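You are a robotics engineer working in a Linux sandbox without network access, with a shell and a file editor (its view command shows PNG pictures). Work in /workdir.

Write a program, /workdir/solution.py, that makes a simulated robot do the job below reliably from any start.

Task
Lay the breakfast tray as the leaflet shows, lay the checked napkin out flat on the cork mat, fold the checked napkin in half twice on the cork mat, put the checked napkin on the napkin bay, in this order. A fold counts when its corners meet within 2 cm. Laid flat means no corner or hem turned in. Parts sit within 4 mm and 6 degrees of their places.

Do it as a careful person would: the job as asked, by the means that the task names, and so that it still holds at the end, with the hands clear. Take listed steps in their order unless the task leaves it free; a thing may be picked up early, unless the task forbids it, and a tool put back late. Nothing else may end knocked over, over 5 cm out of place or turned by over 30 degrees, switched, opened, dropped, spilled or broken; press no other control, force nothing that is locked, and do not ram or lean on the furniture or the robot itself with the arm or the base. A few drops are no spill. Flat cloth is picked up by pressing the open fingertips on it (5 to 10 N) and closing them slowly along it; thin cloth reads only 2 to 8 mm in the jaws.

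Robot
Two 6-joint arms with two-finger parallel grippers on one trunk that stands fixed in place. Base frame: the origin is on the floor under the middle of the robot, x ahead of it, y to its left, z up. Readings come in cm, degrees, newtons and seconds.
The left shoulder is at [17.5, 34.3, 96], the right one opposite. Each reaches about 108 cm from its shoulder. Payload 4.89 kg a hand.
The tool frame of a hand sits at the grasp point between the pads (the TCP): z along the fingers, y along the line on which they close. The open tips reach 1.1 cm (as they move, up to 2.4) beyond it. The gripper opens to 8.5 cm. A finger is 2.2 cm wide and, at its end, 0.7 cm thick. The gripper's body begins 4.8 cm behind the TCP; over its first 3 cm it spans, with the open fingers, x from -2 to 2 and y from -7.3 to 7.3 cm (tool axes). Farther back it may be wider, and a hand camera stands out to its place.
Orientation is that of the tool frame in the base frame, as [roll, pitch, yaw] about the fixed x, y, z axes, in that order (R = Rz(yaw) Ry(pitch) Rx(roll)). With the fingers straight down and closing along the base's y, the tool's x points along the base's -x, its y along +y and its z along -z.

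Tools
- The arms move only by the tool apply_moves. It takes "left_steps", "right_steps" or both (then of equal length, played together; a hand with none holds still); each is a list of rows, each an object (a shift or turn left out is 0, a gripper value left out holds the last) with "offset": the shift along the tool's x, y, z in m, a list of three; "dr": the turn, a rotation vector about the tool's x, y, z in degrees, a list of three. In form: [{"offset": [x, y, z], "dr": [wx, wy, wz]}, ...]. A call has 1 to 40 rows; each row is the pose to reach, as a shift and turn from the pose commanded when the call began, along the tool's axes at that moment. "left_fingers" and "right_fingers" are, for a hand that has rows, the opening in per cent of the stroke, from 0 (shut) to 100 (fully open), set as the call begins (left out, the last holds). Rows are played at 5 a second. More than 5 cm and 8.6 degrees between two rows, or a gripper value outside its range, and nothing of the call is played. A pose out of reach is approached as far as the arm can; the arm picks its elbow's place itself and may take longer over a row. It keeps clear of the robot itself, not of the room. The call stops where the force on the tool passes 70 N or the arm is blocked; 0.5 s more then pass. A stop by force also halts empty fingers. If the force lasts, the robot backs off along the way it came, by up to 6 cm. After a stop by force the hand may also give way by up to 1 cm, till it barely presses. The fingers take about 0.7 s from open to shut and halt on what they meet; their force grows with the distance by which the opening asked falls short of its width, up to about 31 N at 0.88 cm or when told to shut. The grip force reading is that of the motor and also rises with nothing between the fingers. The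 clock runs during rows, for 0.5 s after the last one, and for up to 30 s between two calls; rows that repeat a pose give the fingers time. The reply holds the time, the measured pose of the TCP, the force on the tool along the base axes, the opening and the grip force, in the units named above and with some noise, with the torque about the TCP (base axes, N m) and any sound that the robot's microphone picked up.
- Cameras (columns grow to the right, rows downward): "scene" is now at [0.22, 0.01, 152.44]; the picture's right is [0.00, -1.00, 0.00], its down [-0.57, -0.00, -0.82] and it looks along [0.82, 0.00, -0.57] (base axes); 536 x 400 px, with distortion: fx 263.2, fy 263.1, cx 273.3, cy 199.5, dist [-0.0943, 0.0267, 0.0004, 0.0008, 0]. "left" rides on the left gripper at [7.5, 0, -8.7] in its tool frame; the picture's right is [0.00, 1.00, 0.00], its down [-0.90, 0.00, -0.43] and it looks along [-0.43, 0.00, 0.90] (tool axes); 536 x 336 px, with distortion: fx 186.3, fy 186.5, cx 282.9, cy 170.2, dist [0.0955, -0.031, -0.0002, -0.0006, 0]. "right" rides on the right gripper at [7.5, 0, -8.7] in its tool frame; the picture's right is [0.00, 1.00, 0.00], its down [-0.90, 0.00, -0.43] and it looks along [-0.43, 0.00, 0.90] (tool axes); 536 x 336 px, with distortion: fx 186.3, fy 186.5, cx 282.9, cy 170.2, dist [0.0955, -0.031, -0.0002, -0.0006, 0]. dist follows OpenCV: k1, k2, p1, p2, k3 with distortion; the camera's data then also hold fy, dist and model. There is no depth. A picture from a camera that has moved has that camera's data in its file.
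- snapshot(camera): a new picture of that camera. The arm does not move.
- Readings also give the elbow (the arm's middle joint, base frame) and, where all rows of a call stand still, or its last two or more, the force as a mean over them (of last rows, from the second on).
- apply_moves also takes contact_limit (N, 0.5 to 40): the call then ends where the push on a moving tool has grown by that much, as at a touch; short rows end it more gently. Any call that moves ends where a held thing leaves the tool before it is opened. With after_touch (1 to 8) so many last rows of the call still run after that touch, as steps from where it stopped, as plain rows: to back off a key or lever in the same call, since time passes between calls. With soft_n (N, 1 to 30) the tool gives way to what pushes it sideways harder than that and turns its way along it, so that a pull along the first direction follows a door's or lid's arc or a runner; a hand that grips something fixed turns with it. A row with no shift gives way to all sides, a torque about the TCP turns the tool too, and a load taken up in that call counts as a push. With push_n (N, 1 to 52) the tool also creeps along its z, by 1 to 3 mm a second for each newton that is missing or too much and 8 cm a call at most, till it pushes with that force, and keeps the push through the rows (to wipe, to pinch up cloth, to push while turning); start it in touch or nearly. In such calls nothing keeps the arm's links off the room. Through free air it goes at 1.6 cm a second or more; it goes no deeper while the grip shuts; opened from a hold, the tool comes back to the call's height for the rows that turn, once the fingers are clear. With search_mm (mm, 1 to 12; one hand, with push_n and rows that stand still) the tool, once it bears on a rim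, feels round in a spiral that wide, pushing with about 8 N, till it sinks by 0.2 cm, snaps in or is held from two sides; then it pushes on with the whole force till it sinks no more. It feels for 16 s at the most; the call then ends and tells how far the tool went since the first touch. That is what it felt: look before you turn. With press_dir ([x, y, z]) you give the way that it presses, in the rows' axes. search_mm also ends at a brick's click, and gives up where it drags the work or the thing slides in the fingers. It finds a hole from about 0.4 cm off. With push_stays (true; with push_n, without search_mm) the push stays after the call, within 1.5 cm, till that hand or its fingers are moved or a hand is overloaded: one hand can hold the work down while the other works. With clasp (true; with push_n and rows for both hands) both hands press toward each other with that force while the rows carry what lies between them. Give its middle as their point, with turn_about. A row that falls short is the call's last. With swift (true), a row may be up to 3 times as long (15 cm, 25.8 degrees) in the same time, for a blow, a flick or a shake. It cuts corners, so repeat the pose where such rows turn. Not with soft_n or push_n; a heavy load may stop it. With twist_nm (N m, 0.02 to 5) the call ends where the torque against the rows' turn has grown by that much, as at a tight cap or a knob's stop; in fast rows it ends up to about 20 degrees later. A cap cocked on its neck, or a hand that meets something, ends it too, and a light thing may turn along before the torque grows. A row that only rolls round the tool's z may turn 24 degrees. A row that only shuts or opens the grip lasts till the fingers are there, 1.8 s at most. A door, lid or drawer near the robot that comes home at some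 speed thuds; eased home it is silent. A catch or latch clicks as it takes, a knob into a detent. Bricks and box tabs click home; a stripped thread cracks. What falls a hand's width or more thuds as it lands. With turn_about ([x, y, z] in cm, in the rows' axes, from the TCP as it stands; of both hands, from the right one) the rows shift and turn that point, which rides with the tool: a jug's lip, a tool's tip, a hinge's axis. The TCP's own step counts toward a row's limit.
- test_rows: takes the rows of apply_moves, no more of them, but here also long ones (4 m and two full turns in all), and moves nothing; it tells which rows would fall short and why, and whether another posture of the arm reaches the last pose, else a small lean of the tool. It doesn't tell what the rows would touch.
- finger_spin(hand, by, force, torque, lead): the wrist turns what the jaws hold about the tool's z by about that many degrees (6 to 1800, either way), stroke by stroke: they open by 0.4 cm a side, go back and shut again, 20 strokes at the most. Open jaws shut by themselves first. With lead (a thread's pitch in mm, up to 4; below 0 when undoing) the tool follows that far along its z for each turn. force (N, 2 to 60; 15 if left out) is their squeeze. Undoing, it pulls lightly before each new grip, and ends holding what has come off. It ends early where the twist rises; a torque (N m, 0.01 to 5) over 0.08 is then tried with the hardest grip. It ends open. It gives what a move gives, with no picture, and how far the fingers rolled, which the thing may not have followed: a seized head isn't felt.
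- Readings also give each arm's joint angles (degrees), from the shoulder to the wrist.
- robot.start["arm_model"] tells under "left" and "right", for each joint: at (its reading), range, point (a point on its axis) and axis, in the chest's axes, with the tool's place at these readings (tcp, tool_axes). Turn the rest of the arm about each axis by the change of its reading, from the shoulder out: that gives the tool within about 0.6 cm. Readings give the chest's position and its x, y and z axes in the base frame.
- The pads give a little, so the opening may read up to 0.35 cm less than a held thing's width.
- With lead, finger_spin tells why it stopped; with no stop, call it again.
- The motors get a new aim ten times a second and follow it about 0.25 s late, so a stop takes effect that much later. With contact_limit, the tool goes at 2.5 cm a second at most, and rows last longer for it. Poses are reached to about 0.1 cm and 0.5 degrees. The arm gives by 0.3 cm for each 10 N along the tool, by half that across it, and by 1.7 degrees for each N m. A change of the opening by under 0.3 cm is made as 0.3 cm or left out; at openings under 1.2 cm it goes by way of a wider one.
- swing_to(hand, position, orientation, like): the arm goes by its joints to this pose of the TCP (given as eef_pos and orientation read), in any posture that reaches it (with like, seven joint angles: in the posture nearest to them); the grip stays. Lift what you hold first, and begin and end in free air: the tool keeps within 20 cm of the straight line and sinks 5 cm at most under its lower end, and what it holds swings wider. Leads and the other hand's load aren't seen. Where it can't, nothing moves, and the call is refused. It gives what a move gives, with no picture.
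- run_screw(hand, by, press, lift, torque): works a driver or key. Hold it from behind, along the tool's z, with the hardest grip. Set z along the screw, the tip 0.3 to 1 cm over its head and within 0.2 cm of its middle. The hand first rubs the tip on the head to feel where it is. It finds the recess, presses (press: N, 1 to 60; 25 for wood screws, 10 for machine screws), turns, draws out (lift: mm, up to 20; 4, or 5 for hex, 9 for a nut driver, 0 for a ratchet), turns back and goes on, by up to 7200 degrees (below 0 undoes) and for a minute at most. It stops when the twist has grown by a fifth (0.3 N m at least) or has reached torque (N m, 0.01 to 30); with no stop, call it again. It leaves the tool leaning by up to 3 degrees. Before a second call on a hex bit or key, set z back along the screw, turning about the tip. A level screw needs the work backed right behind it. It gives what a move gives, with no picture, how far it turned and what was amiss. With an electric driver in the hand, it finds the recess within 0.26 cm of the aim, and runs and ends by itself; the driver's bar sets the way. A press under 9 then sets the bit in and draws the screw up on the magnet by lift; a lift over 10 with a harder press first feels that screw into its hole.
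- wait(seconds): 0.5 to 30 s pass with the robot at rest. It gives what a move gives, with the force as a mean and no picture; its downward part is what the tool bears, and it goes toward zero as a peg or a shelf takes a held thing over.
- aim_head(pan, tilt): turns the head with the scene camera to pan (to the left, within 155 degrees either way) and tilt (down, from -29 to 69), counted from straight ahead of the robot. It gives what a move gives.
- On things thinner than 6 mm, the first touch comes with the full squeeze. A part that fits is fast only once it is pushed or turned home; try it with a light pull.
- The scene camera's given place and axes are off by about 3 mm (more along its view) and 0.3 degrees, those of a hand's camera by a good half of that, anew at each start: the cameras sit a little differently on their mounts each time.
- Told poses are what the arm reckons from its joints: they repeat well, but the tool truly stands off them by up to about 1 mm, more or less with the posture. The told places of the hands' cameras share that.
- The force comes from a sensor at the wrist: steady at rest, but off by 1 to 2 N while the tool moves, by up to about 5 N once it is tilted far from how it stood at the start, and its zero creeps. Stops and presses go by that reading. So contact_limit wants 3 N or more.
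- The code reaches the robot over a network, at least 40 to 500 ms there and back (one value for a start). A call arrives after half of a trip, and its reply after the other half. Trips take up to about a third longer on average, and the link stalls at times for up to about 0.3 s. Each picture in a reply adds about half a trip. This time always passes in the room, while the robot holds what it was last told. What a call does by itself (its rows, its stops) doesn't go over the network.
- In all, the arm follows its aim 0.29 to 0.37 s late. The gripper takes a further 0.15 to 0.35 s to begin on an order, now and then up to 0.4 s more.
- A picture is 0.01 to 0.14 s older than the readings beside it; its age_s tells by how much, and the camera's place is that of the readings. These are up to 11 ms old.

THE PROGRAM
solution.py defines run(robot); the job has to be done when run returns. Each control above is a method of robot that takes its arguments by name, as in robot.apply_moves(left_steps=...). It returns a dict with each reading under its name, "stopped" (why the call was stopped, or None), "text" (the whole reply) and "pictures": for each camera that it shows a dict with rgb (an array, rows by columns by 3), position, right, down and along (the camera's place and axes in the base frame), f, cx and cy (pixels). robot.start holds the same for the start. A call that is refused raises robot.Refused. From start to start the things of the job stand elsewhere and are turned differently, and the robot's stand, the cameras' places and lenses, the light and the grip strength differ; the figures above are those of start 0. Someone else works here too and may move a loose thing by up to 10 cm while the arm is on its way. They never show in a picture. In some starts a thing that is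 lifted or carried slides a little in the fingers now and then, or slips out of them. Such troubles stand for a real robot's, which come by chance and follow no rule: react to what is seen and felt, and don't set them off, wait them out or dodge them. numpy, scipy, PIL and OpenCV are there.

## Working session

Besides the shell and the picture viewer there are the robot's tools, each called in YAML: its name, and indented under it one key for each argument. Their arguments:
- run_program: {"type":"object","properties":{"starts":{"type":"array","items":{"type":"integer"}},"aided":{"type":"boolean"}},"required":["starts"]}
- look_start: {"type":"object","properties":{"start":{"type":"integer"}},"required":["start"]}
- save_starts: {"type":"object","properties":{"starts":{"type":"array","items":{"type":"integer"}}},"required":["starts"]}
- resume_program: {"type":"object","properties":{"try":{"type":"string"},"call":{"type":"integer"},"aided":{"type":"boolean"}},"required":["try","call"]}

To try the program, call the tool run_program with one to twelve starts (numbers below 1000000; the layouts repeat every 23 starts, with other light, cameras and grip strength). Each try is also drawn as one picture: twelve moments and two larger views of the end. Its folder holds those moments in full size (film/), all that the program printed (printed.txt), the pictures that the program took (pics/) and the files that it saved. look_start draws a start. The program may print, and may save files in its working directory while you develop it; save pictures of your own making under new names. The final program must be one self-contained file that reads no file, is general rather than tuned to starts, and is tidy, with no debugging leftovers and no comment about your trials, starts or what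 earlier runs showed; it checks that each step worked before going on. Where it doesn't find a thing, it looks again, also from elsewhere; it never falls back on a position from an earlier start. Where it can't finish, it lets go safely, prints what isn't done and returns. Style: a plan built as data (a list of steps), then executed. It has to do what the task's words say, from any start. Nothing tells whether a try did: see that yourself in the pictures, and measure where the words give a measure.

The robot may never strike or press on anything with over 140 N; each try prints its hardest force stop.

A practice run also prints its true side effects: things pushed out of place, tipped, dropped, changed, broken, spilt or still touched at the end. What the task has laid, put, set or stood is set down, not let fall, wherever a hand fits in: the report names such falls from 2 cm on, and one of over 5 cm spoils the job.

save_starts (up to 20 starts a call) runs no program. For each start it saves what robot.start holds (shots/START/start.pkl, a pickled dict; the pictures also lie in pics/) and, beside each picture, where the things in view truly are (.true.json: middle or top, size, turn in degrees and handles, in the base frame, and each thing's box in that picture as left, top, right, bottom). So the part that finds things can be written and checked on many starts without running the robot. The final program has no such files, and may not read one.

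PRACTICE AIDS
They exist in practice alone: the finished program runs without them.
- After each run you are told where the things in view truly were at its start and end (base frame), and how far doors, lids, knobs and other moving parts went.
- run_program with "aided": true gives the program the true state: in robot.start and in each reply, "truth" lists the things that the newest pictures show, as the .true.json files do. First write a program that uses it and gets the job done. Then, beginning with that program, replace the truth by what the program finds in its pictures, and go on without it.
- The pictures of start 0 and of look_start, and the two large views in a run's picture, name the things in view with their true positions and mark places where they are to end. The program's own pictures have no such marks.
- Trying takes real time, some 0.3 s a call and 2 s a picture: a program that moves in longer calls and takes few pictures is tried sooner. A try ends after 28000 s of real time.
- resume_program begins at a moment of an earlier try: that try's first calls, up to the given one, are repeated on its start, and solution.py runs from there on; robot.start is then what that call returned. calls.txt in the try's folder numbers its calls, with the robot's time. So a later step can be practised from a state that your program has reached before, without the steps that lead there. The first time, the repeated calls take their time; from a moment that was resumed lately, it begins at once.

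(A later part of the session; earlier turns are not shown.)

run_program:
  starts: [319,320,322,325,326,1002,1010,330,331,332,333,334]
  aided: true

```text
start 319: the program ran to its end; ended at 684 s after 283 calls; force stops 0; side effects: none; picture: runs/060_start319/film.png
truly, at the start (base frame, cm): juice glass middle [97.9, 49.9, 78.2], turned 2.0 degrees; salt shaker middle [93.1, 43.3, 77.6], turned 2.0 degrees; marmalade pot middle [87.4, 49.8, 76.6], turned 2.0 degrees; egg cup middle [77.2, 49.8, 76.3], turned 2.0 degrees; marmalade pot lid middle [82.1, 43.8, 75.8], turned 2.0 degrees; boiled egg middle [70.6, 43.7, 77.5], turned 2.0 degrees; checked napkin middle [90.1, -8.4, 76.0], its own corners [[84.8, -6.1, 74.1], [89.3, -18.0, 74.3], [89.4, -2.3, 76.9], [89.7, 4.5, 74.1]], 20% lying open; cork mat top [85.0, -7.0, 74.0], turned -90.0 degrees; napkin bay top [76.6, 27.5, 74.6], turned -90.0 degrees
truly, at the end (base frame, cm): juice glass middle [97.9, 49.9, 78.2], turned 2.0 degrees; salt shaker middle [93.1, 43.3, 77.6], turned 2.0 degrees; marmalade pot middle [87.4, 49.8, 76.6], turned 2.0 degrees; egg cup middle [77.2, 49.8, 76.3], turned 2.0 degrees; marmalade pot lid middle [82.1, 43.8, 75.8], turned 2.0 degrees; boiled egg middle [70.6, 43.7, 77.5], turned 2.0 degrees; checked napkin middle [76.2, 27.8, 74.9], its own corners [[68.6, 35.3, 74.7], [69.9, 35.6, 75.2], [69.3, 35.6, 74.8], [69.2, 35.5, 75.3]], 26% lying open; cork mat top [85.0, -7.0, 74.0], turned -90.0 degrees; napkin bay top [76.6, 27.5, 74.6], turned -90.0 degrees
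fold the napkin in half again: the fingers do not hold each layer of the hem once

start 320: the program ran to its end; ended at 615 s after 275 calls; force stops 0; side effects: none; picture: runs/060_start320/film.png
truly, at the start (base frame, cm): juice glass middle [98.4, 39.6, 78.2], turned 0.0 degrees; salt shaker middle [93.4, 33.1, 77.6], turned 0.0 degrees; marmalade pot middle [87.9, 39.9, 76.6], turned 0.0 degrees; egg cup middle [76.3, 42.0, 76.3], turned 79.0 degrees; marmalade pot lid middle [82.4, 34.0, 75.8], turned 0.0 degrees; boiled egg middle [70.9, 34.2, 77.5], turned 0.0 degrees; checked napkin middle [83.0, -19.9, 76.0], its own corners [[77.8, -16.4, 74.1], [83.7, -28.6, 74.3], [79.5, -22.9, 78.0], [79.0, -9.0, 74.1]], 17% lying open; cork mat top [85.0, -17.0, 74.0], turned -90.0 degrees; napkin bay top [76.6, 17.5, 74.6], turned -90.0 degrees
truly, at the end (base frame, cm): juice glass middle [98.4, 39.6, 78.2], turned 0.0 degrees; salt shaker middle [93.4, 33.1, 77.6], turned 0.0 degrees; marmalade pot middle [87.9, 39.9, 76.6], turned 0.0 degrees; egg cup middle [76.3, 42.0, 76.3], turned 79.0 degrees; marmalade pot lid middle [82.4, 34.0, 75.8], turned 0.0 degrees; boiled egg middle [70.9, 34.2, 77.5], turned 0.0 degrees; checked napkin middle [76.0, 18.5, 74.9], its own corners [[68.6, 25.5, 75.1], [69.4, 25.5, 75.2], [68.9, 26.4, 74.7], [69.2, 26.3, 75.5]], 26% lying open; cork mat top [85.0, -17.0, 74.0], turned -90.0 degrees; napkin bay top [76.6, 17.5, 74.6], turned -90.0 degrees

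start 322: the program ran to its end; ended at 549 s after 244 calls; force stops 0; side effects: none; picture: runs/060_start322/film.png
truly, at the start (base frame, cm): juice glass middle [98.5, 51.9, 78.2], turned -1.0 degrees; salt shaker middle [93.3, 45.5, 77.6], turned -1.0 degrees; marmalade pot middle [88.0, 52.3, 76.6], turned -1.0 degrees; egg cup middle [79.9, 51.8, 76.3], turned 94.0 degrees; marmalade pot lid middle [84.5, 45.3, 75.9], turned 177.0 degrees; boiled egg middle [70.9, 47.0, 77.5], turned -1.0 degrees; checked napkin middle [82.2, -10.0, 76.2], its own corners [[75.4, -9.8, 74.1], [85.2, -18.0, 74.3], [80.0, -14.5, 78.3], [72.6, -2.9, 74.1]], 19% lying open; cork mat top [85.0, -7.0, 74.0], turned -90.0 degrees; napkin bay top [76.6, 27.5, 74.6], turned -90.0 degrees
truly, at the end (base frame, cm): juice glass middle [98.5, 51.9, 78.2], turned -1.0 degrees; salt shaker middle [93.3, 45.5, 77.6], turned -1.0 degrees; marmalade pot middle [88.0, 52.3, 76.6], turned -1.0 degrees; egg cup middle [79.9, 51.8, 76.3], turned 94.0 degrees; marmalade pot lid middle [84.5, 45.3, 75.9], turned 177.0 degrees; boiled egg middle [70.9, 47.0, 77.5], turned -1.0 degrees; checked napkin middle [76.2, 27.1, 74.9], its own corners [[69.9, 35.0, 74.9], [69.7, 35.5, 74.7], [70.0, 35.2, 75.5], [69.5, 35.3, 74.7]], 26% lying open; cork mat top [85.0, -7.0, 74.0], turned -90.0 degrees; napkin bay top [76.6, 27.5, 74.6], turned -90.0 degrees

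start 325: the program ran to its end; ended at 615 s after 303 calls; force stops 0; side effects: none; picture: runs/060_start325/film.png
truly, at the start (base frame, cm): juice glass middle [98.2, 40.7, 78.2], turned -2.0 degrees; salt shaker middle [93.0, 34.4, 77.6], turned -2.0 degrees; marmalade pot middle [87.7, 41.2, 76.6], turned -2.0 degrees; egg cup middle [80.7, 43.5, 76.3], turned 34.0 degrees; marmalade pot lid middle [82.0, 35.5, 75.8], turned -2.0 degrees; boiled egg middle [70.5, 36.1, 77.5], turned -2.0 degrees; checked napkin middle [89.6, -21.3, 76.0], its own corners [[84.6, -18.4, 74.1], [87.0, -31.7, 74.3], [88.9, -22.5, 81.1], [93.2, -10.5, 74.1]], 19% lying open; cork mat top [85.0, -17.0, 74.0], turned -90.0 degrees; napkin bay top [76.6, 17.5, 74.6], turned -90.0 degrees
truly, at the end (base frame, cm): juice glass middle [98.2, 40.7, 78.2], turned -2.0 degrees; salt shaker middle [93.0, 34.4, 77.6], turned -2.0 degrees; marmalade pot middle [87.7, 41.2, 76.6], turned -2.0 degrees; egg cup middle [80.7, 43.5, 76.3], turned 34.0 degrees; marmalade pot lid middle [82.0, 35.5, 75.8], turned -2.0 degrees; boiled egg middle [70.5, 36.1, 77.5], turned -2.0 degrees; checked napkin middle [76.0, 18.0, 75.1], its own corners [[69.4, 25.9, 74.7], [69.4, 25.3, 75.5], [68.7, 25.3, 74.9], [69.6, 26.0, 75.3]], 26% lying open; cork mat top [85.0, -17.0, 74.0], turned -90.0 degrees; napkin bay top [76.6, 17.5, 74.6], turned -90.0 degrees

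start 326: the program ran to its end; ended at 646 s after 270 calls; force stops 0; side effects: none; picture: runs/060_start326/film.png
truly, at the start (base frame, cm): juice glass middle [98.1, 48.2, 78.2], turned 1.0 degrees; salt shaker middle [93.2, 41.6, 77.6], turned 1.0 degrees; marmalade pot middle [87.6, 48.2, 76.6], turned 1.0 degrees; egg cup middle [77.4, 48.4, 76.3], turned 1.0 degrees; marmalade pot lid middle [82.2, 42.2, 75.8], turned 1.0 degrees; boiled egg middle [70.7, 42.3, 77.5], turned 1.0 degrees; checked napkin middle [82.1, -15.5, 75.8], its own corners [[75.9, -15.2, 74.1], [84.4, -24.1, 74.2], [94.5, -18.2, 74.1], [78.9, -3.4, 74.1]], 26% lying open; cork mat top [85.0, -12.0, 74.0], turned -90.0 degrees; napkin bay top [76.6, 22.5, 74.6], turned -90.0 degrees
truly, at the end (base frame, cm): juice glass middle [98.1, 48.2, 78.2], turned 1.0 degrees; salt shaker middle [93.2, 41.6, 77.6], turned 1.0 degrees; marmalade pot middle [87.6, 48.2, 76.6], turned 1.0 degrees; egg cup middle [77.4, 48.4, 76.3], turned 1.0 degrees; marmalade pot lid middle [82.2, 42.2, 75.8], turned 1.0 degrees; boiled egg middle [70.7, 42.3, 77.5], turned 1.0 degrees; checked napkin middle [86.6, -9.9, 74.1], its own corners [[73.2, 5.7, 74.1], [70.2, -24.5, 74.1], [100.7, -24.5, 74.6], [101.8, 4.8, 74.1]], 92% lying open; cork mat top [85.0, -12.0, 74.0], turned -90.0 degrees; napkin bay top [76.6, 22.5, 74.6], turned -90.0 degrees
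fold the napkin in half: the napkin does not lie as it should

start 1002: the program ran to its end; ended at 723 s after 294 calls; force stops 0; side effects: none; picture: runs/060_start1002/film.png
truly, at the start (base frame, cm): juice glass middle [98.3, 56.1, 78.2], turned 1.0 degrees; salt shaker middle [93.4, 49.5, 77.6], turned 1.0 degrees; marmalade pot middle [87.8, 56.1, 76.6], turned 1.0 degrees; egg cup middle [77.6, 56.3, 76.3], turned 1.0 degrees; marmalade pot lid middle [80.9, 48.6, 75.9], turned -132.0 degrees; boiled egg middle [70.9, 50.2, 77.5], turned 1.0 degrees; checked napkin middle [82.4, 3.3, 76.3], its own corners [[77.6, 3.1, 74.4], [86.3, -5.2, 74.3], [80.0, 0.6, 78.4], [76.8, 12.9, 74.1]], 16% lying open; cork mat top [85.0, -2.0, 74.0], turned -90.0 degrees; napkin bay top [76.6, 32.5, 74.6], turned -90.0 degrees; breakfast tray middle [85.0, 32.5, 74.9], turned -90.0 degrees; crockery tray middle [84.9, 53.4, 75.0], turned -89.0 degrees
truly, at the end (base frame, cm): salt shaker middle [93.4, 49.5, 77.6], turned 1.0 degrees; checked napkin middle [74.0, 0.2, 74.3], its own corners [[67.7, 8.4, 74.7], [66.9, 7.6, 74.1], [66.9, 7.7, 74.9], [67.2, 8.2, 74.1]], 26% lying open; cork mat top [85.0, -2.0, 74.0], turned -90.0 degrees; napkin bay top [76.6, 32.5, 74.6], turned -90.0 degrees; breakfast tray middle [85.0, 32.5, 74.9], turned -90.0 degrees; crank tray middle [99.0, -2.5, 50.6], turned -90.0 degrees
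cut

start 1010: the program ran to its end; ended at 555 s after 261 calls; force stops 0; side effects: none; picture: runs/060_start1010/film.png
truly, at the start (base frame, cm): juice glass middle [98.4, 39.6, 78.2], turned 0.0 degrees; salt shaker middle [93.4, 33.1, 77.6], turned 0.0 degrees; marmalade pot middle [87.9, 39.9, 76.6], turned 0.0 degrees; egg cup middle [76.3, 42.0, 76.3], turned 79.0 degrees; marmalade pot lid middle [82.4, 34.0, 75.8], turned 0.0 degrees; boiled egg middle [70.9, 34.2, 77.5], turned 0.0 degrees; checked napkin middle [83.0, -19.9, 76.0], its own corners [[77.8, -16.4, 74.1], [83.7, -28.6, 74.3], [79.5, -22.9, 78.0], [79.0, -9.0, 74.1]], 17% lying open; cork mat top [85.0, -17.0, 74.0], turned -90.0 degrees; napkin bay top [76.6, 17.5, 74.6], turned -90.0 degrees
truly, at the end (base frame, cm): juice glass middle [98.4, 39.6, 78.2], turned 0.0 degrees; salt shaker middle [93.4, 33.1, 77.6], turned 0.0 degrees; marmalade pot middle [87.9, 39.9, 76.6], turned 0.0 degrees; egg cup middle [76.3, 42.0, 76.3], turned 79.0 degrees; marmalade pot lid middle [82.4, 34.0, 75.8], turned 0.0 degrees; boiled egg middle [70.9, 34.2, 77.5], turned 0.0 degrees; checked napkin middle [76.2, 18.0, 74.9], its own corners [[68.8, 25.5, 75.3], [69.4, 25.7, 75.4], [69.2, 25.6, 74.8], [69.9, 25.7, 75.5]], 26% lying open; cork mat top [85.0, -17.0, 74.0], turned -90.0 degrees; napkin bay top [76.6, 17.5, 74.6], turned -90.0 degrees

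start 330: the program ran to its end; ended at 532 s after 259 calls; force stops 0; side effects: none; picture: runs/060_start330/film.png
truly, at the start (base frame, cm): juice glass middle [98.4, 44.1, 78.2], turned -2.0 degrees; salt shaker middle [93.2, 37.8, 77.6], turned -2.0 degrees; marmalade pot middle [87.9, 44.7, 76.6], turned -2.0 degrees; egg cup middle [77.7, 45.3, 76.3], turned -2.0 degrees; marmalade pot lid middle [77.6, 38.3, 75.8], turned -101.0 degrees; boiled egg middle [70.8, 39.5, 77.5], turned -2.0 degrees; checked napkin middle [91.2, -9.9, 76.0], its own corners [[84.8, -6.7, 74.1], [91.5, -18.5, 74.2], [102.7, -15.4, 74.1], [87.1, 2.2, 74.1]], 26% lying open; cork mat top [85.0, -12.0, 74.0], turned -90.0 degrees; napkin bay top [76.6, 22.5, 74.6], turned -90.0 degrees
truly, at the end (base frame, cm): juice glass middle [98.4, 44.1, 78.2], turned -2.0 degrees; salt shaker middle [93.2, 37.8, 77.6], turned -2.0 degrees; marmalade pot middle [87.9, 44.7, 76.6], turned -2.0 degrees; egg cup middle [77.7, 45.3, 76.3], turned -2.0 degrees; marmalade pot lid middle [77.6, 38.3, 75.8], turned -101.0 degrees; boiled egg middle [70.8, 39.5, 77.5], turned -2.0 degrees; checked napkin middle [76.1, 22.8, 74.9], its own corners [[70.0, 30.8, 75.1], [68.8, 30.3, 74.7], [69.6, 30.3, 75.6], [69.2, 30.9, 74.7]], 26% lying open; cork mat top [85.0, -12.0, 74.0], turned -90.0 degrees; napkin bay top [76.6, 22.5, 74.6], turned -90.0 degrees

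start 331: the program ran to its end; ended at 542 s after 249 calls; force stops 0; side effects: none; picture: runs/060_start331/film.png
truly, at the start (base frame, cm): juice glass middle [97.6, 51.4, 78.2], turned -13.0 degrees; salt shaker middle [91.2, 46.2, 77.6], turned -13.0 degrees; marmalade pot middle [87.4, 54.0, 76.6], turned -13.0 degrees; egg cup middle [79.3, 56.4, 76.3], turned -4.0 degrees; marmalade pot lid middle [80.7, 49.5, 75.8], turned -13.0 degrees; boiled egg middle [69.6, 52.4, 77.5], turned -13.0 degrees; checked napkin middle [83.7, 0.1, 76.0], its own corners [[78.2, 2.0, 74.1], [83.0, -9.4, 74.3], [80.9, -2.1, 79.2], [81.6, 12.4, 74.1]], 18% lying open; cork mat top [85.0, -7.0, 74.0], turned -90.0 degrees; napkin bay top [76.6, 27.5, 74.6], turned -90.0 degrees
truly, at the end (base frame, cm): juice glass middle [97.6, 51.4, 78.2], turned -13.0 degrees; salt shaker middle [91.2, 46.2, 77.6], turned -13.0 degrees; marmalade pot middle [87.4, 54.0, 76.6], turned -13.0 degrees; egg cup middle [79.3, 56.4, 76.3], turned -4.0 degrees; marmalade pot lid middle [80.7, 49.5, 75.8], turned -13.0 degrees; boiled egg middle [69.6, 52.4, 77.5], turned -13.0 degrees; checked napkin middle [76.0, 27.7, 74.9], its own corners [[69.0, 35.4, 75.0], [69.1, 35.6, 74.9], [69.1, 35.6, 74.7], [69.0, 35.4, 75.1]], 26% lying open; cork mat top [85.0, -7.0, 74.0], turned -90.0 degrees; napkin bay top [76.6, 27.5, 74.6], turned -90.0 degrees

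start 332: the program crashed; ended at 10 s after 9 calls; force stops 0; side effects: none; picture: runs/060_start332/film.png
truly, at the start (base frame, cm): juice glass middle [97.9, 51.8, 78.2], turned -2.0 degrees; salt shaker middle [92.7, 45.5, 77.6], turned -2.0 degrees; marmalade pot middle [87.4, 52.3, 76.6], turned -2.0 degrees; egg cup middle [79.7, 54.7, 76.3], turned -128.0 degrees; marmalade pot lid middle [81.7, 46.6, 75.8], turned -2.0 degrees; boiled egg middle [70.2, 47.2, 77.5], turned -2.0 degrees; checked napkin middle [81.5, -1.9, 76.1], its own corners [[76.6, 2.0, 74.1], [81.9, -10.4, 74.2], [79.0, -3.0, 79.6], [78.6, 9.5, 74.1]], 17% lying open; napkin bay top [76.6, 27.5, 74.6], turned -90.0 degrees
truly, at the end (base frame, cm): juice glass middle [97.9, 51.8, 78.2], turned -2.0 degrees; salt shaker middle [92.7, 45.5, 77.6], turned -2.0 degrees; marmalade pot middle [87.4, 52.3, 76.6], turned -2.0 degrees; egg cup middle [79.7, 54.7, 76.3], turned -128.0 degrees; marmalade pot lid middle [81.7, 46.6, 75.8], turned -2.0 degrees; boiled egg middle [70.2, 47.2, 77.5], turned -2.0 degrees; checked napkin middle [81.5, -1.9, 76.1], its own corners [[76.6, 2.0, 74.1], [81.9, -10.4, 74.2], [79.0, -3.0, 79.6], [78.6, 9.5, 74.1]], 17% lying open; cork mat top [85.0, -7.0, 74.0], turned -90.0 degrees; napkin bay top [76.6, 27.5, 74.6], turned -90.0 degrees
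Traceback (most recent call last):
  File "solution.py", line 1894, in run
    w[TrayWork].find_boards()
    ~~~~~~~~~~~~~~~~~~~~~~~^^
  File "solution.py", line 888, in find_boards
    tray, mat = self.look_round() if afresh else (table.tray, table.mat)
                ~~~~~~~~~~~~~~~^^
  File "solution.py", line 882, in look_round
    raise Trouble("the breakfast tray and the cork mat are not to be seen")
<run_path>.Trouble: the breakfast tray and the cork mat are not to be seen

start 333: the program ran to its end; ended at 641 s after 288 calls; force stops 0; side effects: none; picture: runs/060_start333/film.png
truly, at the start (base frame, cm): juice glass middle [97.5, 46.0, 78.2], turned 0.0 degrees; salt shaker middle [92.5, 39.5, 77.6], turned 0.0 degrees; marmalade pot middle [87.0, 46.2, 76.6], turned 0.0 degrees; egg cup middle [76.8, 46.5, 76.3], turned 0.0 degrees; marmalade pot lid middle [84.6, 39.7, 75.8], turned -177.0 degrees; boiled egg middle [70.0, 40.5, 77.5], turned 0.0 degrees; checked napkin middle [89.7, -10.0, 76.1], its own corners [[84.1, -10.3, 74.1], [93.7, -17.2, 74.3], [87.4, -14.0, 78.7], [81.4, -1.3, 74.1]], 17% lying open; cork mat top [85.0, -12.0, 74.0], turned -90.0 degrees; napkin bay top [76.6, 22.5, 74.6], turned -90.0 degrees; breakfast tray middle [85.0, 22.5, 74.9], turned -90.0 degrees; crockery tray middle [84.0, 43.5, 75.0], turned -90.0 degrees
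truly, at the end (base frame, cm): juice glass middle [97.5, 46.0, 78.2], turned 0.0 degrees; salt shaker middle [92.5, 39.5, 77.6], turned 0.0 degrees; marmalade pot middle [87.0, 46.2, 76.6], turned 0.0 degrees; egg cup middle [76.8, 46.5, 76.3], turned 0.0 degrees; marmalade pot lid middle [84.6, 39.7, 75.8], turned -177.0 degrees; boiled egg middle [70.0, 40.5, 77.5], turned 0.0 degrees; checked napkin middle [76.1, 22.7, 74.9], its own corners [[69.0, 30.4, 75.0], [69.9, 30.5, 75.4], [69.0, 30.5, 75.1], [69.7, 30.5, 75.1]], 25% lying open; cork mat top [85.0, -12.0, 74.0], turned -90.0 degrees; napkin bay top [76.6, 22.5, 74.6], turned -90.0 degrees

start 334: the program crashed; ended at 13 s after 9 calls; force stops 0; side effects: none; picture: runs/060_start334/film.png
truly, at the start (base frame, cm): juice glass middle [98.3, 46.6, 78.2], turned -2.0 degrees; salt shaker middle [93.0, 40.4, 77.6], turned -2.0 degrees; marmalade pot middle [87.8, 47.3, 76.6], turned -2.0 degrees; egg cup middle [77.7, 48.0, 76.3], turned -2.0 degrees; marmalade pot lid middle [82.1, 41.6, 75.8], turned -2.0 degrees; boiled egg middle [70.6, 42.3, 77.5], turned -2.0 degrees; checked napkin middle [85.2, -8.5, 76.1], its own corners [[79.6, -5.0, 74.1], [85.5, -16.5, 74.1], [85.2, -8.3, 79.8], [81.5, 2.7, 74.1]], 18% lying open; cork mat top [85.0, -12.0, 74.0], turned -90.0 degrees; napkin bay top [76.6, 22.5, 74.6], turned -90.0 degrees
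truly, at the end (base frame, cm): juice glass middle [98.3, 46.6, 78.2], turned -2.0 degrees; salt shaker middle [93.0, 40.4, 77.6], turned -2.0 degrees; marmalade pot middle [87.8, 47.3, 76.6], turned -2.0 degrees; egg cup middle [77.7, 48.0, 76.3], turned -2.0 degrees; marmalade pot lid middle [82.1, 41.6, 75.8], turned -2.0 degrees; boiled egg middle [70.6, 42.3, 77.5], turned -2.0 degrees; checked napkin middle [85.2, -8.5, 76.1], its own corners [[79.6, -5.0, 74.1], [85.5, -16.5, 74.1], [85.2, -8.3, 79.8], [81.5, 2.7, 74.1]], 18% lying open; cork mat top [85.0, -12.0, 74.0], turned -90.0 degrees; napkin bay top [76.6, 22.5, 74.6], turned -90.0 degrees
Traceback (most recent call last):
  File "solution.py", line 1894, in run
    w[TrayWork].find_boards()
    ~~~~~~~~~~~~~~~~~~~~~~~^^
  File "solution.py", line 888, in find_boards
    tray, mat = self.look_round() if afresh else (table.tray, table.mat)
                ~~~~~~~~~~~~~~~^^
  File "solution.py", line 882, in look_round
    raise Trouble("the breakfast tray and the cork mat are not to be seen")
<run_path>.Trouble: the breakfast tray and the cork mat are not to be seen
```

```bash
cd /workdir/dev; ls; wc -l base.py vis.py see.py table.py tray.py cloth.py fold.py plan.py; ls ../runs/060_start332 ../runs/060_start332/pics ../runs/060_start334/pics; cat ../runs/060_start332/log.txt | head -30
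```

```text
base.py
base_old.py
bk050_cloth.py
bk050_fold.py
bk050_plan.py
bk050_see.py
bk050_tray.py
bk050_vis.py
bk052_base.py
bk052_cloth.py
bk052_fold.py
bk052_plan.py
bk052_see.py
bk052_table.py
bk052_tray.py
bk052_vis.py
bk054_base.py
bk054_cloth.py
bk054_fold.py
bk054_plan.py
bk054_see.py
bk054_table.py
bk054_tray.py
bk054_vis.py
bk058_cloth.py
bk058_fold.py
cb.py
cloth.py
cloth_old.py
cloth_old2.py
cloth_old3.py
cloth_old4.py
dv.py
dw.py
e1.py
e10.py
e11.py
e12.py
e13.py
e14.py
e15.py
e16.py
e17.py
e18.py
e19.py
e2.py
e20.py
e21.py
e22.py
e23.py
e24.py
e25.py
e26.py
e27.py
e28.py
e29.py
e3.py
e30.py
e31.py
e32.py
e33.py
e4.py
e40.py
e5.py
e6.py
e7.py
e8.py
e9.py
ex.py
f1.py
fin.py
final054.py
fl.py
fold.py
fold_old.py
fold_old2.py
fold_old3.py
fold_old4.py
fold_old5.py
fold_old6.py
fold_old7.py
full.sh
kin.py
lg.sh
mk.sh
pk.py
plan.py
q1.py
rel.py
rel2.py
see.py
see_old.py
see_old2.py
setup.py
sheet.py
sm.sh
t1.py
t10.py
t11.py
t12.py
t12b.py
t13.py
t14.py
t15.py
t16.py
t17.py
t18.py
t19.py
t2.py
t20.py
t21.py
t22.py
t23.py
t24.py
t3.py
t4.py
t5.py
t6.py
t7.py
t8.py
t9.py
table.py
table_old.py
tray.py
tray_old.py
tray_old2.py
tv.py
ut.py
viewrun.py
vis.py
x1.py
x2.py
x3.py
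x4.py
x5.py
x6.py
zoom.py
  299 base.py
  199 vis.py
  231 see.py
   43 table.py
  309 tray.py
  431 cloth.py
  252 fold.py
   63 plan.py
 1827 total
../runs/060_start332:
calls.txt
film
film.png
log.txt
pics
printed.txt
solution.py
truths.json

../runs/060_start332/pics:
000_left.json
000_left.png
000_right.json
000_right.png
000_scene.json
000_scene.png
003_scene.json
003_scene.png
005_scene.json
005_scene.png
007_scene.json
007_scene.png
009_scene.json
009_scene.png

../runs/060_start334/pics:
000_left.json
000_left.png
000_right.json
000_right.png
000_scene.json
000_scene.png
003_scene.json
003_scene.png
005_scene.json
005_scene.png
007_scene.json
007_scene.png
009_scene.json
009_scene.png
```

```bash
cd /workdir/dev; cat base.py vis.py
```

```text
"""Lays the breakfast tray, spreads the checked napkin on the cork mat, folds it twice and puts it in the napkin bay.

Lengths are in cm, angles in degrees, places in the base frame. The job itself is the list PLAN at the end.
"""
from dataclasses import dataclass
from functools import cached_property
from itertools import product

import numpy as np
import cv2
from scipy import ndimage, optimize
from scipy.spatial.transform import Rotation as Rot

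HANDS = ("left", "right")
SIDE = {"left": 1.0, "right": -1.0}
UP = np.array([0.0, 0.0, 1.0])
ARM_BASE, ARM_OFFSET, WRIST_LINK, HAND_LINK, ARM_REACH = np.array([6.0, 42.0, 96.0]), 13.4, 10.0, 24.2, 80.3
UPPER_ARM, FOREARM = 42.5, 39.2
STROKE, CAMERA = 8.5, np.array([7.5, 0.0, -8.7])
FINGERS_DOWN = np.diag([-1.0, 1.0, -1.0])
PATIENCE = 1800.0       # seconds after which nothing is tried anew


class Trouble(Exception):
    """A step did not work."""


class Undone(Trouble):
    """What an earlier step should have left is not there."""


# ---------------------------------------------------------------- geometry

def unit(deg):
    return np.stack([np.cos(np.radians(deg)), np.sin(np.radians(deg))], -1)


def heading(v):
    return float(np.degrees(np.arctan2(v[1], v[0])))


def wrap(angle, about=0.0, period=360.0):
    return (angle - about + period / 2) % period - period / 2 + about


def length(v):
    return np.linalg.norm(v, axis=-1)


def ramp(v, lo, hi):
    return np.clip((v - lo) / (hi - lo), 0, 1)


def circle(radius, z=0.0, count=48):
    return np.c_[radius * unit(np.arange(count) * 360 / count), np.full(count, z)]


def grid(half, step):
    """Level offsets that fill a rectangle."""
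    x, y = (np.arange(-h, h + 1e-6, step) for h in np.broadcast_to(half, 2))
    return np.stack(np.meshgrid(x, y, [0.0], indexing="ij"), -1)[:, :, 0]


def pose(place, yaw=0.0, lean=(0.0, 0.0)):
    """A pose is [x, y, z, yaw, lean x, lean y]: fingers down, turned by yaw, then tipped toward lean."""
    return np.r_[place, yaw, lean].astype(float)


def axes(q):
    turn = Rot.from_rotvec([q[5], -q[4], 0], degrees=True) * Rot.from_euler("z", q[3], degrees=True)
    return turn.as_matrix() @ FINGERS_DOWN


def posed(place, r, near_yaw):
    """The pose whose tool has the axes r."""
    lean = np.degrees(np.arccos(np.clip(-r[2, 2], -1, 1))) * unit(heading(r[:, 2]))
    turn = axes(pose(np.zeros(3), 0, lean)).T @ r
    return pose(place, wrap(-heading(turn[:, 0]), near_yaw), lean)


def moved(q, by):
    return q + np.r_[by, np.zeros(6 - len(by))]


def radial(hand, p):
    """Heading from an arm's base to a point."""
    return heading([p[0] - ARM_BASE[0], p[1] - SIDE[hand] * ARM_BASE[1]])


def reaches(hand, q, limit=ARM_REACH):
    z = axes(q)[:, 2]
    wrist = q[:3] - HAND_LINK * z - ARM_BASE * [1, SIDE[hand], 1]
    pan = heading(wrist) + SIDE[hand] * np.degrees(np.arcsin(min(1.0, ARM_OFFSET / length(wrist[:2]))))
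    across = np.r_[unit(pan + 90), 0]
    link = np.cross(z, across)
    wrist = wrist - WRIST_LINK * link / length(link)
    wrist, link = (np.array([v[:2] @ unit(pan), v[2]]) for v in (wrist, link))
    stretch = length(wrist)
    bend = np.degrees(np.arccos(min(1.0, (FOREARM ** 2 + stretch ** 2 - UPPER_ARM ** 2) / (2 * FOREARM * stretch))))
    return stretch < limit and abs(q[3] - pan) < 165 and bend - heading(wrist) + heading(link) < 180


def leaning(hand, place, yaw, level_tips, most=70):
    """The most upright pose that the arm reaches there, or None; level_tips keeps both tips at one height."""
    way = radial(hand, place)
    if level_tips:
        way = wrap(yaw, way, 180)
    poses = (pose(place, yaw, tilt * unit(way)) for tilt in np.arange(0, most + 1, 2.0))
    return next((q for q in poses if reaches(hand, q)), None)


def tip_reach(gap):
    """How far the fingertips stand out beyond the TCP."""
    return 2.4 - 1.3 * (gap / STROKE) ** 2.5


def hand_points(q, gap):
    """Points on the faces of the fingers, the gripper's body and its camera that can meet something below."""
    g, tip = gap / 2, tip_reach(gap)
    finger = [(1.1, g, tip), (1.1, g + 0.8, tip), (1.1, g + 1.4, tip - 1.8), (1.3, g + 1.7, tip - 3.2),
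              (1.9, g + 2.8, tip - 4.2), (2.0, 4.8 + 0.6 * g, -4.8), (3.6, 2.0, -5.2)]
    points = [(sx * x, sy * y, z) for x, y, z in finger for sx in (-1, 0, 1) for sy in (-1, 1)]
    points += [(x, y, z) for x, z in ((5.5, -7.3), (8.0, -7.3), (10.0, -8.5), (10.0, -12.0)) for y in (-2.6, 0, 2.6)]
    return q[:3] + np.array(points) @ axes(q).T


# ---------------------------------------------------------------- cameras

class Picture:
    def __init__(self, data, hands=()):
        self.rgb = np.ascontiguousarray(data["rgb"], np.uint8)
        self.pos = np.array(data["position"], float)
        u, _, vt = np.linalg.svd(np.array([data["right"], data["down"], data["along"]], float))
        self.R = u @ vt
        self.K = np.array([[data["f"], 0, data["cx"]], [0, data.get("fy", data["f"]), data["cy"]], [0, 0, 1.0]])
        self.dist = np.array(data.get("dist", np.zeros(5)), float)
        self.free = np.zeros(self.rgb.shape[:2], np.uint8)
        self.free[2:-2, 2:-2] = 1
        for q, gap in hands:
            self.blank_hand(q[:3], axes(q), gap)

    def project(self, points):
        c = (np.asarray(points, float) - self.pos) @ self.R.T
        x, y = (c[..., k] / np.maximum(c[..., 2], 1e-3) for k in (0, 1))
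        r2 = x * x + y * y
        k1, k2, p1, p2, k3 = self.dist
        gain = 1 + r2 * (k1 + r2 * (k2 + r2 * k3))
        u = x * gain + 2 * p1 * x * y + p2 * (r2 + 2 * x * x)
        v = y * gain + p1 * (r2 + 2 * y * y) + 2 * p2 * x * y
        pixels = np.stack([u * self.K[0, 0] + self.K[0, 2], v * self.K[1, 1] + self.K[1, 2]], -1)
        pixels[r2 > 3.0] = -1e3
        return pixels

    def sample(self, layer, pixels, nearest=False):
        """A layer's values at pixels of any shape; 0 outside the picture."""
        flat = pixels.reshape(-1, 2).astype(np.float32)
        flat = np.pad(flat, ((0, -len(flat) % 1000), (0, 0))).reshape(-1, 1000, 2)
        values = cv2.remap(layer, flat, None, cv2.INTER_NEAREST if nearest else cv2.INTER_LINEAR)
        return values.reshape(-1, *layer.shape[2:])[:pixels[..., 0].size].reshape(*pixels.shape[:-1], *layer.shape[2:])

    def shows(self, pixels):
        return self.sample(self.free, pixels, True) > 0

    @cached_property
    def log(self):
        return cv2.GaussianBlur(np.log(self.rgb.astype(np.float32) + 8), (0, 0), 0.6)

    @cached_property
    def tint(self):
        """Redness, yellowness and brightness, each counted from those of the green table top."""
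        tint = np.dstack([self.log[..., 0] - self.log[..., 1], self.log[..., 1] - self.log[..., 2], self.log.mean(-1)])
        table = (tint[..., 0] < -0.03) & (tint[..., 1] > 0.06) & (tint[..., 2] > 3.9) & (self.free > 0)
        return tint - (np.median(tint[table], 0) if table.sum() > 300 else np.float32([-0.15, 0.22, 4.7]))

    def blank_hand(self, p, r, gap):
        """Marks the pixels that a gripper covers."""
        def block(*levels):
            return np.array([[s * x, y, z] for x, y0, y1, z in levels for s in (-1, 1) for y in (y0, y1)])
        g, tip = gap / 2, tip_reach(gap) + 0.2
        finger = [block((1.3, g - 0.2, g + 1.0, tip), (1.4, g - 0.2, g + 2.0, tip - 4.0)),
                  block((2.1, g + 0.2, g + 3.2, tip - 3.6), (2.1, 0.6, 5.0 + 0.6 * g, -6.5), (2.1, 0.6, 5.5, -9.0))]
        blocks = finger + [f * [1, -1, 1] for f in finger] + [block((3.6, -4.5, 4.5, -5.2), (4.0, -4.5, 4.5, -9.0))]
        if length(self.pos - p - r @ CAMERA) > 1.5:
            blocks.append(block((7.5, -5, 5, -7.0), (7.5, -5, 5, -30.0)) + [2.5, 0, 0])
        mix = np.linspace(0, 1, 7)[:, None, None, None]
        for b in blocks:
            pixels = self.project(p + (b[:, None] * mix + b[None] * (1 - mix)).reshape(-1, 3) @ r.T)
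            pixels = pixels[pixels[:, 0] > -999]
            if len(pixels) > 2:
                cv2.fillConvexPoly(self.free, cv2.convexHull(pixels.astype(np.int32)), 0)


# ---------------------------------------------------------------- motion

class Body:
    """The robot, moved by poses in the base frame."""

    def __init__(self, robot):
        self.robot, self.last = robot, dict(robot.start)
        self.yaw = {hand: 0.0 for hand in HANDS}
        self.mount_error = {hand: np.zeros(6) for hand in HANDS}

    def call(self, control, **args):
        try:
            self.last.update(getattr(self.robot, control)(**args))
        except self.robot.Refused as refusal:
            raise Trouble(f"{control} was refused: {refusal}") from None

    def at(self, hand):
        r = Rot.from_euler("xyz", self.last[hand + "_orientation"], degrees=True).as_matrix()
        q = posed(self.last[hand + "_eef_pos"], r, self.yaw[hand])
        self.yaw[hand] = q[3]
        return q

    def gap(self, hand):
        return self.last[hand + "_finger_gap"]

    def has_time(self):
        return self.last["t"] < PATIENCE

    def snap(self, camera):
        self.call("snapshot", camera=camera)
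        pic = Picture(self.last["pictures"][camera], [(self.at(h), self.gap(h)) for h in HANDS])
        if camera in HANDS:
            shift, turn = self.mount_error[camera].reshape(2, 3) @ axes(self.at(camera)).T
            pic.pos, pic.R = pic.pos + shift, Rot.from_rotvec(turn).apply(pic.R)
        return pic

    def play(self, rows, gaps=None, **options):
        """Plays up to 40 poses for each hand in rows."""
        for hand, poses in rows.items():
            q0 = self.at(hand)
            r0 = axes(q0)
            options[hand + "_steps"] = [
                {"offset": (r0.T @ (q[:3] - q0[:3]) / 100).tolist(),
                 "dr": Rot.from_matrix(r0.T @ axes(q)).as_rotvec(degrees=True).tolist()} for q in poses]
            if gaps and hand in gaps:
                options[hand + "_fingers"] = float(np.clip(100 * gaps[hand] / STROKE, 0, 100))
            self.yaw[hand] = (q0[3] + poses[-1][3]) / 2
        self.call("apply_moves", **options)
        return self.last["stopped"]

    def go(self, ways, gaps=None, step=4.5, rest=0, **options):
        """Moves hands together through their lists of poses; returns why the move was stopped, or None."""
        ways = {h: np.atleast_2d(w) for h, w in ways.items()}
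        rows = {h: [self.at(h)] for h in ways}
        for leg in range(max(len(w) for w in ways.values())):
            ends = {h: (rows[h][-1], w[min(leg, len(w) - 1)]) for h, w in ways.items()}
            n = int(np.ceil(max(max(length(b[:3] - a[:3]) / step, length(b[3:] - a[3:]) / 7.5, 1e-3)
                                for a, b in ends.values())))
            for h, (a, b) in ends.items():
                rows[h] += [a + (b - a) * k / n for k in range(1, n + 1)]
        rows = {h: r[1:] + r[-1:] * rest for h, r in rows.items()}
        for first in range(0, len(next(iter(rows.values()))), 38):
            part = {h: r[first:first + 38] for h, r in rows.items()}
            if self.play(part, gaps if first == 0 else None, **options):
                return self.last["stopped"]
            if "push_n" not in options and any(length(self.at(h)[:3] - r[-1][:3]) > 0.9 for h, r in part.items()):
                return "the arm fell short"
        return None

    def move(self, ways, gaps=None, **options):
        """Like go, for moves that nothing should stop."""
        stop = self.go(ways, gaps, **options)
        if stop:
            raise Trouble(stop)

    def stay(self, hands, gap=None, rows=2, **options):
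        gaps = None if gap is None else {h: gap for h in hands}
        return self.play({h: [self.at(h)] * rows for h in hands}, gaps, **options)

    def raise_to(self, hands, z):
        low = {h: moved(self.at(h), (z - self.at(h)[2]) * UP) for h in hands if self.at(h)[2] < z - 0.5}
        return self.go({h: within_reach(h, q) for h, q in low.items()}) if low else None

    def park(self):
        """Takes both hands up and away from the table."""
        self.raise_to(HANDS, 92)
        self.move({h: pose([42, 62 * SIDE[h], 104]) for h in HANDS})


def within_reach(hand, q):
    """The pose, leaned more or less if the arm needs that."""
    way = unit(radial(hand, q))
    for extra in sorted(range(-30, 60, 2), key=abs):
        if reaches(hand, q + np.r_[0, 0, 0, 0, extra * way]):
            return q + np.r_[0, 0, 0, 0, extra * way]
    raise Trouble(f"the {hand} arm does not reach {q[:3].round()}")


def view_pose(hand, target, distance, yaw=None, least=-10):
    """A pose from which the hand's camera sees the target clear of the fingers, from as steeply as it can."""
    yaw = 0.7 * radial(hand, target) if yaw is None else yaw
    for tilt in np.arange(least, 50, 2.0):
        q = pose(target, yaw, tilt * unit(yaw))
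        q[:3] -= distance * axes(pose(target, yaw, (tilt + 9.5) * unit(yaw)))[:, 2] + axes(q) @ CAMERA
        if reaches(hand, q):
            break
    return q


# ---------------------------------------------------------------- seeing the napkin

TABLE_Z, MAT_HALF, NAPKIN, CHECK = 74.0, 21.5, 31.2, 1.95


class TopView:
    """A picture redrawn as a map of a level plane: rows along x, columns along y."""

    def __init__(self, pic, centre, half, z=TABLE_Z, res=0.1):
        self.pic, self.res, self.origin = pic, res, np.asarray(centre, float)[:2] - half
        steps = np.arange(0, 2 * half, res)
        self.xy = self.origin + np.stack(np.meshgrid(steps, steps, indexing="ij"), -1)
        px = pic.project(np.dstack([self.xy, np.full(self.xy.shape[:2], z)])).astype(np.float32)
        self.rgb = cv2.remap(pic.rgb, px[..., 0], px[..., 1], cv2.INTER_LINEAR)
        self.seen = cv2.remap(pic.free, px[..., 0], px[..., 1], cv2.INTER_NEAREST) > 0
        log = np.log(cv2.GaussianBlur(self.rgb.astype(np.float32), (0, 0), 0.1 / res) + 5)
        self.red, self.yellow = log[..., 0] - log[..., 1], log[..., 1] - log[..., 2]

    def at(self, layer, xy):
        ij = (np.asarray(xy) - self.origin) / self.res
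        return ndimage.map_coordinates(layer, [ij[..., 0], ij[..., 1]], order=1, mode="nearest", output=float)

    def square(self, centre, half):
        return (np.abs(self.xy - np.asarray(centre)[:2]) < half).all(-1)

    def outline(self, mask):
        found = cv2.findContours(mask.astype(np.uint8), cv2.RETR_EXTERNAL, cv2.CHAIN_APPROX_NONE)[0]
        return self.origin + max(found, key=cv2.contourArea)[:, 0, ::-1] * self.res


class Corner:
    """A corner of the napkin; kind is the tone of its check (0 white, 1 pink, 2 red): neighbours differ by one."""

    def __init__(self, tip, edges, kind=0, score=0.0):
        self.tip, self.edges, self.kind, self.score = tip, edges, kind, score
        inward = (edges / np.linalg.norm(edges, axis=1, keepdims=True)).sum(0)
        self.inward = inward / np.linalg.norm(inward)


class ClothView(TopView):
    """The napkin on a square of cork or wood (its middle, and half its side): outline, checks and free corners."""

    def __init__(self, pic, mat, centre=None, half=30.0, res=0.1, height=0.1, mat_half=MAT_HALF):
        super().__init__(pic, mat if centre is None else centre, half, TABLE_Z + height, res)
        on_mat = self.square(mat, mat_half - 0.5)
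        self.cloth = np.zeros_like(on_mat)
        self.area = 0.0
        whole = TopView(pic, mat, mat_half - 0.5, res=0.2)
        if whole.seen.sum() < 200:
            return
        cork = whole.seen & (whole.yellow > np.percentile(whole.yellow[whole.seen], 99.3) - 0.2)
        self.red -= np.median(whole.red[cork])
        self.yellow -= np.median(whole.yellow[cork])
        self.cover = np.where(on_mat, ramp(self.yellow, -0.08, -0.26),
                              ramp(self.yellow, -0.22, -0.31) * ramp(self.red, -0.42, -0.33))
        self.cover = np.maximum(self.cover, ramp(self.red, 0.25, 0.4) * (self.yellow < -0.05)) * self.seen
        solid = ndimage.binary_opening(self.cover > 0.5, iterations=int(round(0.2 / res)))
        labels, n = ndimage.label(solid)
        region = self.square(mat, mat_half + 1)
        reds = ndimage.sum((self.red > 0.35) & region, labels, np.arange(1, n + 1)) * res ** 2
        if n and reds.max() > 1.0:
            near = ndimage.binary_dilation(labels == 1 + np.argmax(reds), iterations=int(round(0.3 / res)))
            self.cloth = ndimage.binary_fill_holes(near & (self.cover > 0.5))
            self.area = self.cloth.sum() * res ** 2
            self.middle = self.xy[self.cloth].mean(0)
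        inside = np.where(ndimage.binary_erosion(self.cloth), 1.0, self.cover * ndimage.binary_dilation(self.cloth))
        white, red = ramp(self.red, -0.07, -0.19), ramp(self.red, 0.15, 0.35)
        self.tones = [white * inside, (1 - white - red) * inside, red * inside]
        self.bare = np.where(self.seen, 1 - inside, 0.4)

    def wave(self, headings, about=None, within=None):
        """The stripes that run across each heading: their strength and their phase at the point about."""
        use = self.cloth & self.seen
        if within:
            use &= length(self.xy - about) < within
        skip = max(1, int(0.3 / self.res))
        use, xy, red = (a[::skip, ::skip] for a in (use, self.xy, self.red))
        if use.sum() < 20:
            return np.zeros(np.shape(headings), complex)
        along = (xy[use] - (self.middle if about is None else about)) @ unit(headings).T
        return (red[use] - red[use].mean()) @ np.exp(-1j * np.pi * along / CHECK) / use.sum()

    def sharpest(self, way, about, within):
        """The heading near way across which the stripes run."""
        ways = way + np.arange(-5, 5.01, 0.25)
        return ways[np.argmax(abs(self.wave(ways, about, within)))]

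    def grain(self, about=None, within=None):
        """The heading of the checks' lines that is nearest to straight ahead."""
        best = 0.0
        for steps in (np.arange(-45, 45, 1.5), np.arange(-1.5, 1.5, 0.1)):
            strength = sum(abs(self.wave(best + steps + k, about, within)) for k in (0, 90))
            best += steps[np.argmax(strength)]
        return best

    def on_line(self, point, way, within=5.0):
        """The point, shifted along the heading way onto the nearest line between two rows of checks."""
        phase = np.degrees(np.angle(self.wave(np.array(way), point, within)))
        return point - wrap(phase + 90, 0, 180) / 180 * CHECK * unit(way)

    def peaks(self, span=1.5, widest=128.0):
        """Sharp points of the outline, each with the headings of its two sides."""
        if not self.area:
            return []
        line = ndimage.gaussian_filter1d(self.outline(self.cloth), 0.1 / self.res, axis=0, mode="wrap")
        k = int(span / self.res / 1.15)
        back, ahead = np.roll(line, k, 0) - line, np.roll(line, -k, 0) - line
        cos = (back * ahead).sum(1) / (np.linalg.norm(back, axis=1) * np.linalg.norm(ahead, axis=1) + 1e-9)
        cos[self.at(self.cloth.astype(float), line + (back + ahead) / 3) < 0.5] = -1
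        best = (cos == ndimage.maximum_filter1d(cos, k + 1, mode="wrap")) & (cos > np.cos(np.radians(widest)))
        return [(line[i], heading(back[i]), heading(ahead[i])) for i in np.flatnonzero(best)]

    def corners(self):
        """Fits the pattern of a corner (two by two checks with bare ground around) to every peak."""
        ticks = (np.arange(2)[:, None] + [0.15, 0.5, 0.85]).ravel()
        inner = np.stack(np.meshgrid(ticks, ticks), -1).reshape(-1, 2)
        rim = np.array([[s, t] for s in np.r_[-0.2, ticks] for t in (-0.14, -0.35)])
        outer = np.vstack([rim, rim[:, ::-1]])
        w_in, w_out = np.exp(-0.45 * inner.sum(1)), np.exp(-0.7 * outer.max(1))
        odd = inner.astype(int)
        patterns = [(odd[:, 0] ^ i) + (odd[:, 1] ^ j) for i in (0, 1) for j in (0, 1)]

        def rate(q):
            edges = CHECK * q[:, 4:6, None] * unit(q[:, 2:4])
            at_in, at_out = (q[:, None, :2] + pts @ edges for pts in (inner, outer))
            tones = np.stack([self.at(t, at_in) for t in self.tones])
            match = np.stack([tones[p, :, np.arange(len(p))].T @ w_in for p in patterns]) / w_in.sum()
            bare = self.at(self.bare, at_out) @ w_out / w_out.sum()
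            skew = np.abs(np.cos(np.radians(q[:, 2] - q[:, 3])))
            strain = ((q[:, 4:6] - 1) ** 2).sum(1) + 0.6 * skew ** 2
            return match.max(0) * bare - 0.45 * strain, match.argmax(0), edges

        rng = np.random.default_rng(0)
        found = []
        for tip, one, two in self.peaks():
            q = np.r_[tip, one, two, 1, 1]
            for spread in (1, 1, 0.7, 0.5, 0.3, 0.2):
                tries = np.vstack([q, q + rng.normal(size=(90, 6)) * spread * [0.12, 0.12, 6, 6, 0.08, 0.08]])
                score, kind, edges = rate(tries)
                i = np.argmax(score)
                q = tries[i]
            found.append(Corner(q[:2], edges[i], (0, 1, 1, 2)[kind[i]], score[i]))
        found.sort(key=lambda c: -c.score)
        return [c for i, c in enumerate(found) if all(np.linalg.norm(c.tip - d.tip) > 1.5 for d in found[:i])]

    def quad(self):
        """The outline as four straight hems."""
        line = self.outline(self.cloth)
        normals = unit(self.grain() + np.array([0, 90, 180, 270]))
        slopes = np.arange(-0.1, 0.101, 0.01)
        hems = []
        for k in range(4):
            out, run = (line - self.middle) @ normals[k], (line - self.middle) @ normals[(k + 1) % 4]
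            side = (out > 0.5 * out.max()) & (run > run.min() + 3.5) & (run < run.max() - 3.5)
            level = out[side] - slopes[:, None] * run[side]
            offsets = np.percentile(level, [50, 70, 85], axis=1)
            miss = level - offsets[..., None]
            cost = (np.minimum(np.abs(miss), 0.5) + np.maximum(miss - 0.5, 0)).mean(-1) + 0.3 * np.abs(slopes)
            i, j = np.unravel_index(np.argmin(cost), cost.shape)
            hems.append(np.r_[normals[k] - slopes[j] * normals[(k + 1) % 4], offsets[i, j]])
        pairs = [np.array([hems[k], hems[(k + 1) % 4]]) for k in range(4)]
        return Quad(self.middle + [np.linalg.solve(p[:, :2], p[:, 2]) for p in pairs], line)

    def flaws(self, tip, inward):
        """Where the cloth stays short of its hems near a corner: (depth, place, way inward), the tip first."""
        line = self.outline(self.cloth)
        about = tip + 8 * inward
        ways = [self.sharpest(heading(inward) + turn, about, 8) for turn in (-45, 45)]
        hems, flaws = [], []
        for way, across in (ways, ways[::-1]):
            depth, run = (line - tip) @ unit(way), (line - tip) @ unit(across)
            side = (depth < 4) & (run > 3.5) & (run < 13) & (self.at(ndimage.minimum_filter(self.seen, 7), line) > 0.5)
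            if side.sum() < 30:
                return None
            spot = tip + np.linalg.solve(unit(np.array([way, across])),
                                         [np.percentile(depth[side], 25) + CHECK - 0.2, 7])
            edge = self.on_line(spot, way, 5) - CHECK * unit(way)
            hems.append(edge @ unit(way))
            dents = (line[side] - edge) @ unit(way)
            flaws.append((dents.max(), line[side][np.argmax(dents)] - dents.max() * unit(way), unit(way)))
        tip = np.linalg.solve(unit(np.array(ways)), hems)
        return [(((line - tip) @ inward).min(), tip, inward)] + flaws


class Quad:
    """Where the hems meet (far left, near left, near right, far right), and how far the cloth stays short of that."""

    def __init__(self, tips, outline):
        self.tips, self.middle = tips, tips.mean(0)
        self.sides = length(tips - np.roll(tips, 1, 0))
        runs = [np.roll(tips, k, 0) - tips for k in (1, -1)]
        inward = sum(r / length(r)[:, None] for r in runs)
        self.inward = inward / length(inward)[:, None]
        self.short = np.array([((outline - t) @ i).min() for t, i in zip(tips, self.inward)])

    def corner(self, k):
        return Corner(self.tips[k] + self.short[k] * self.inward[k], self.inward[[k, k]])
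```

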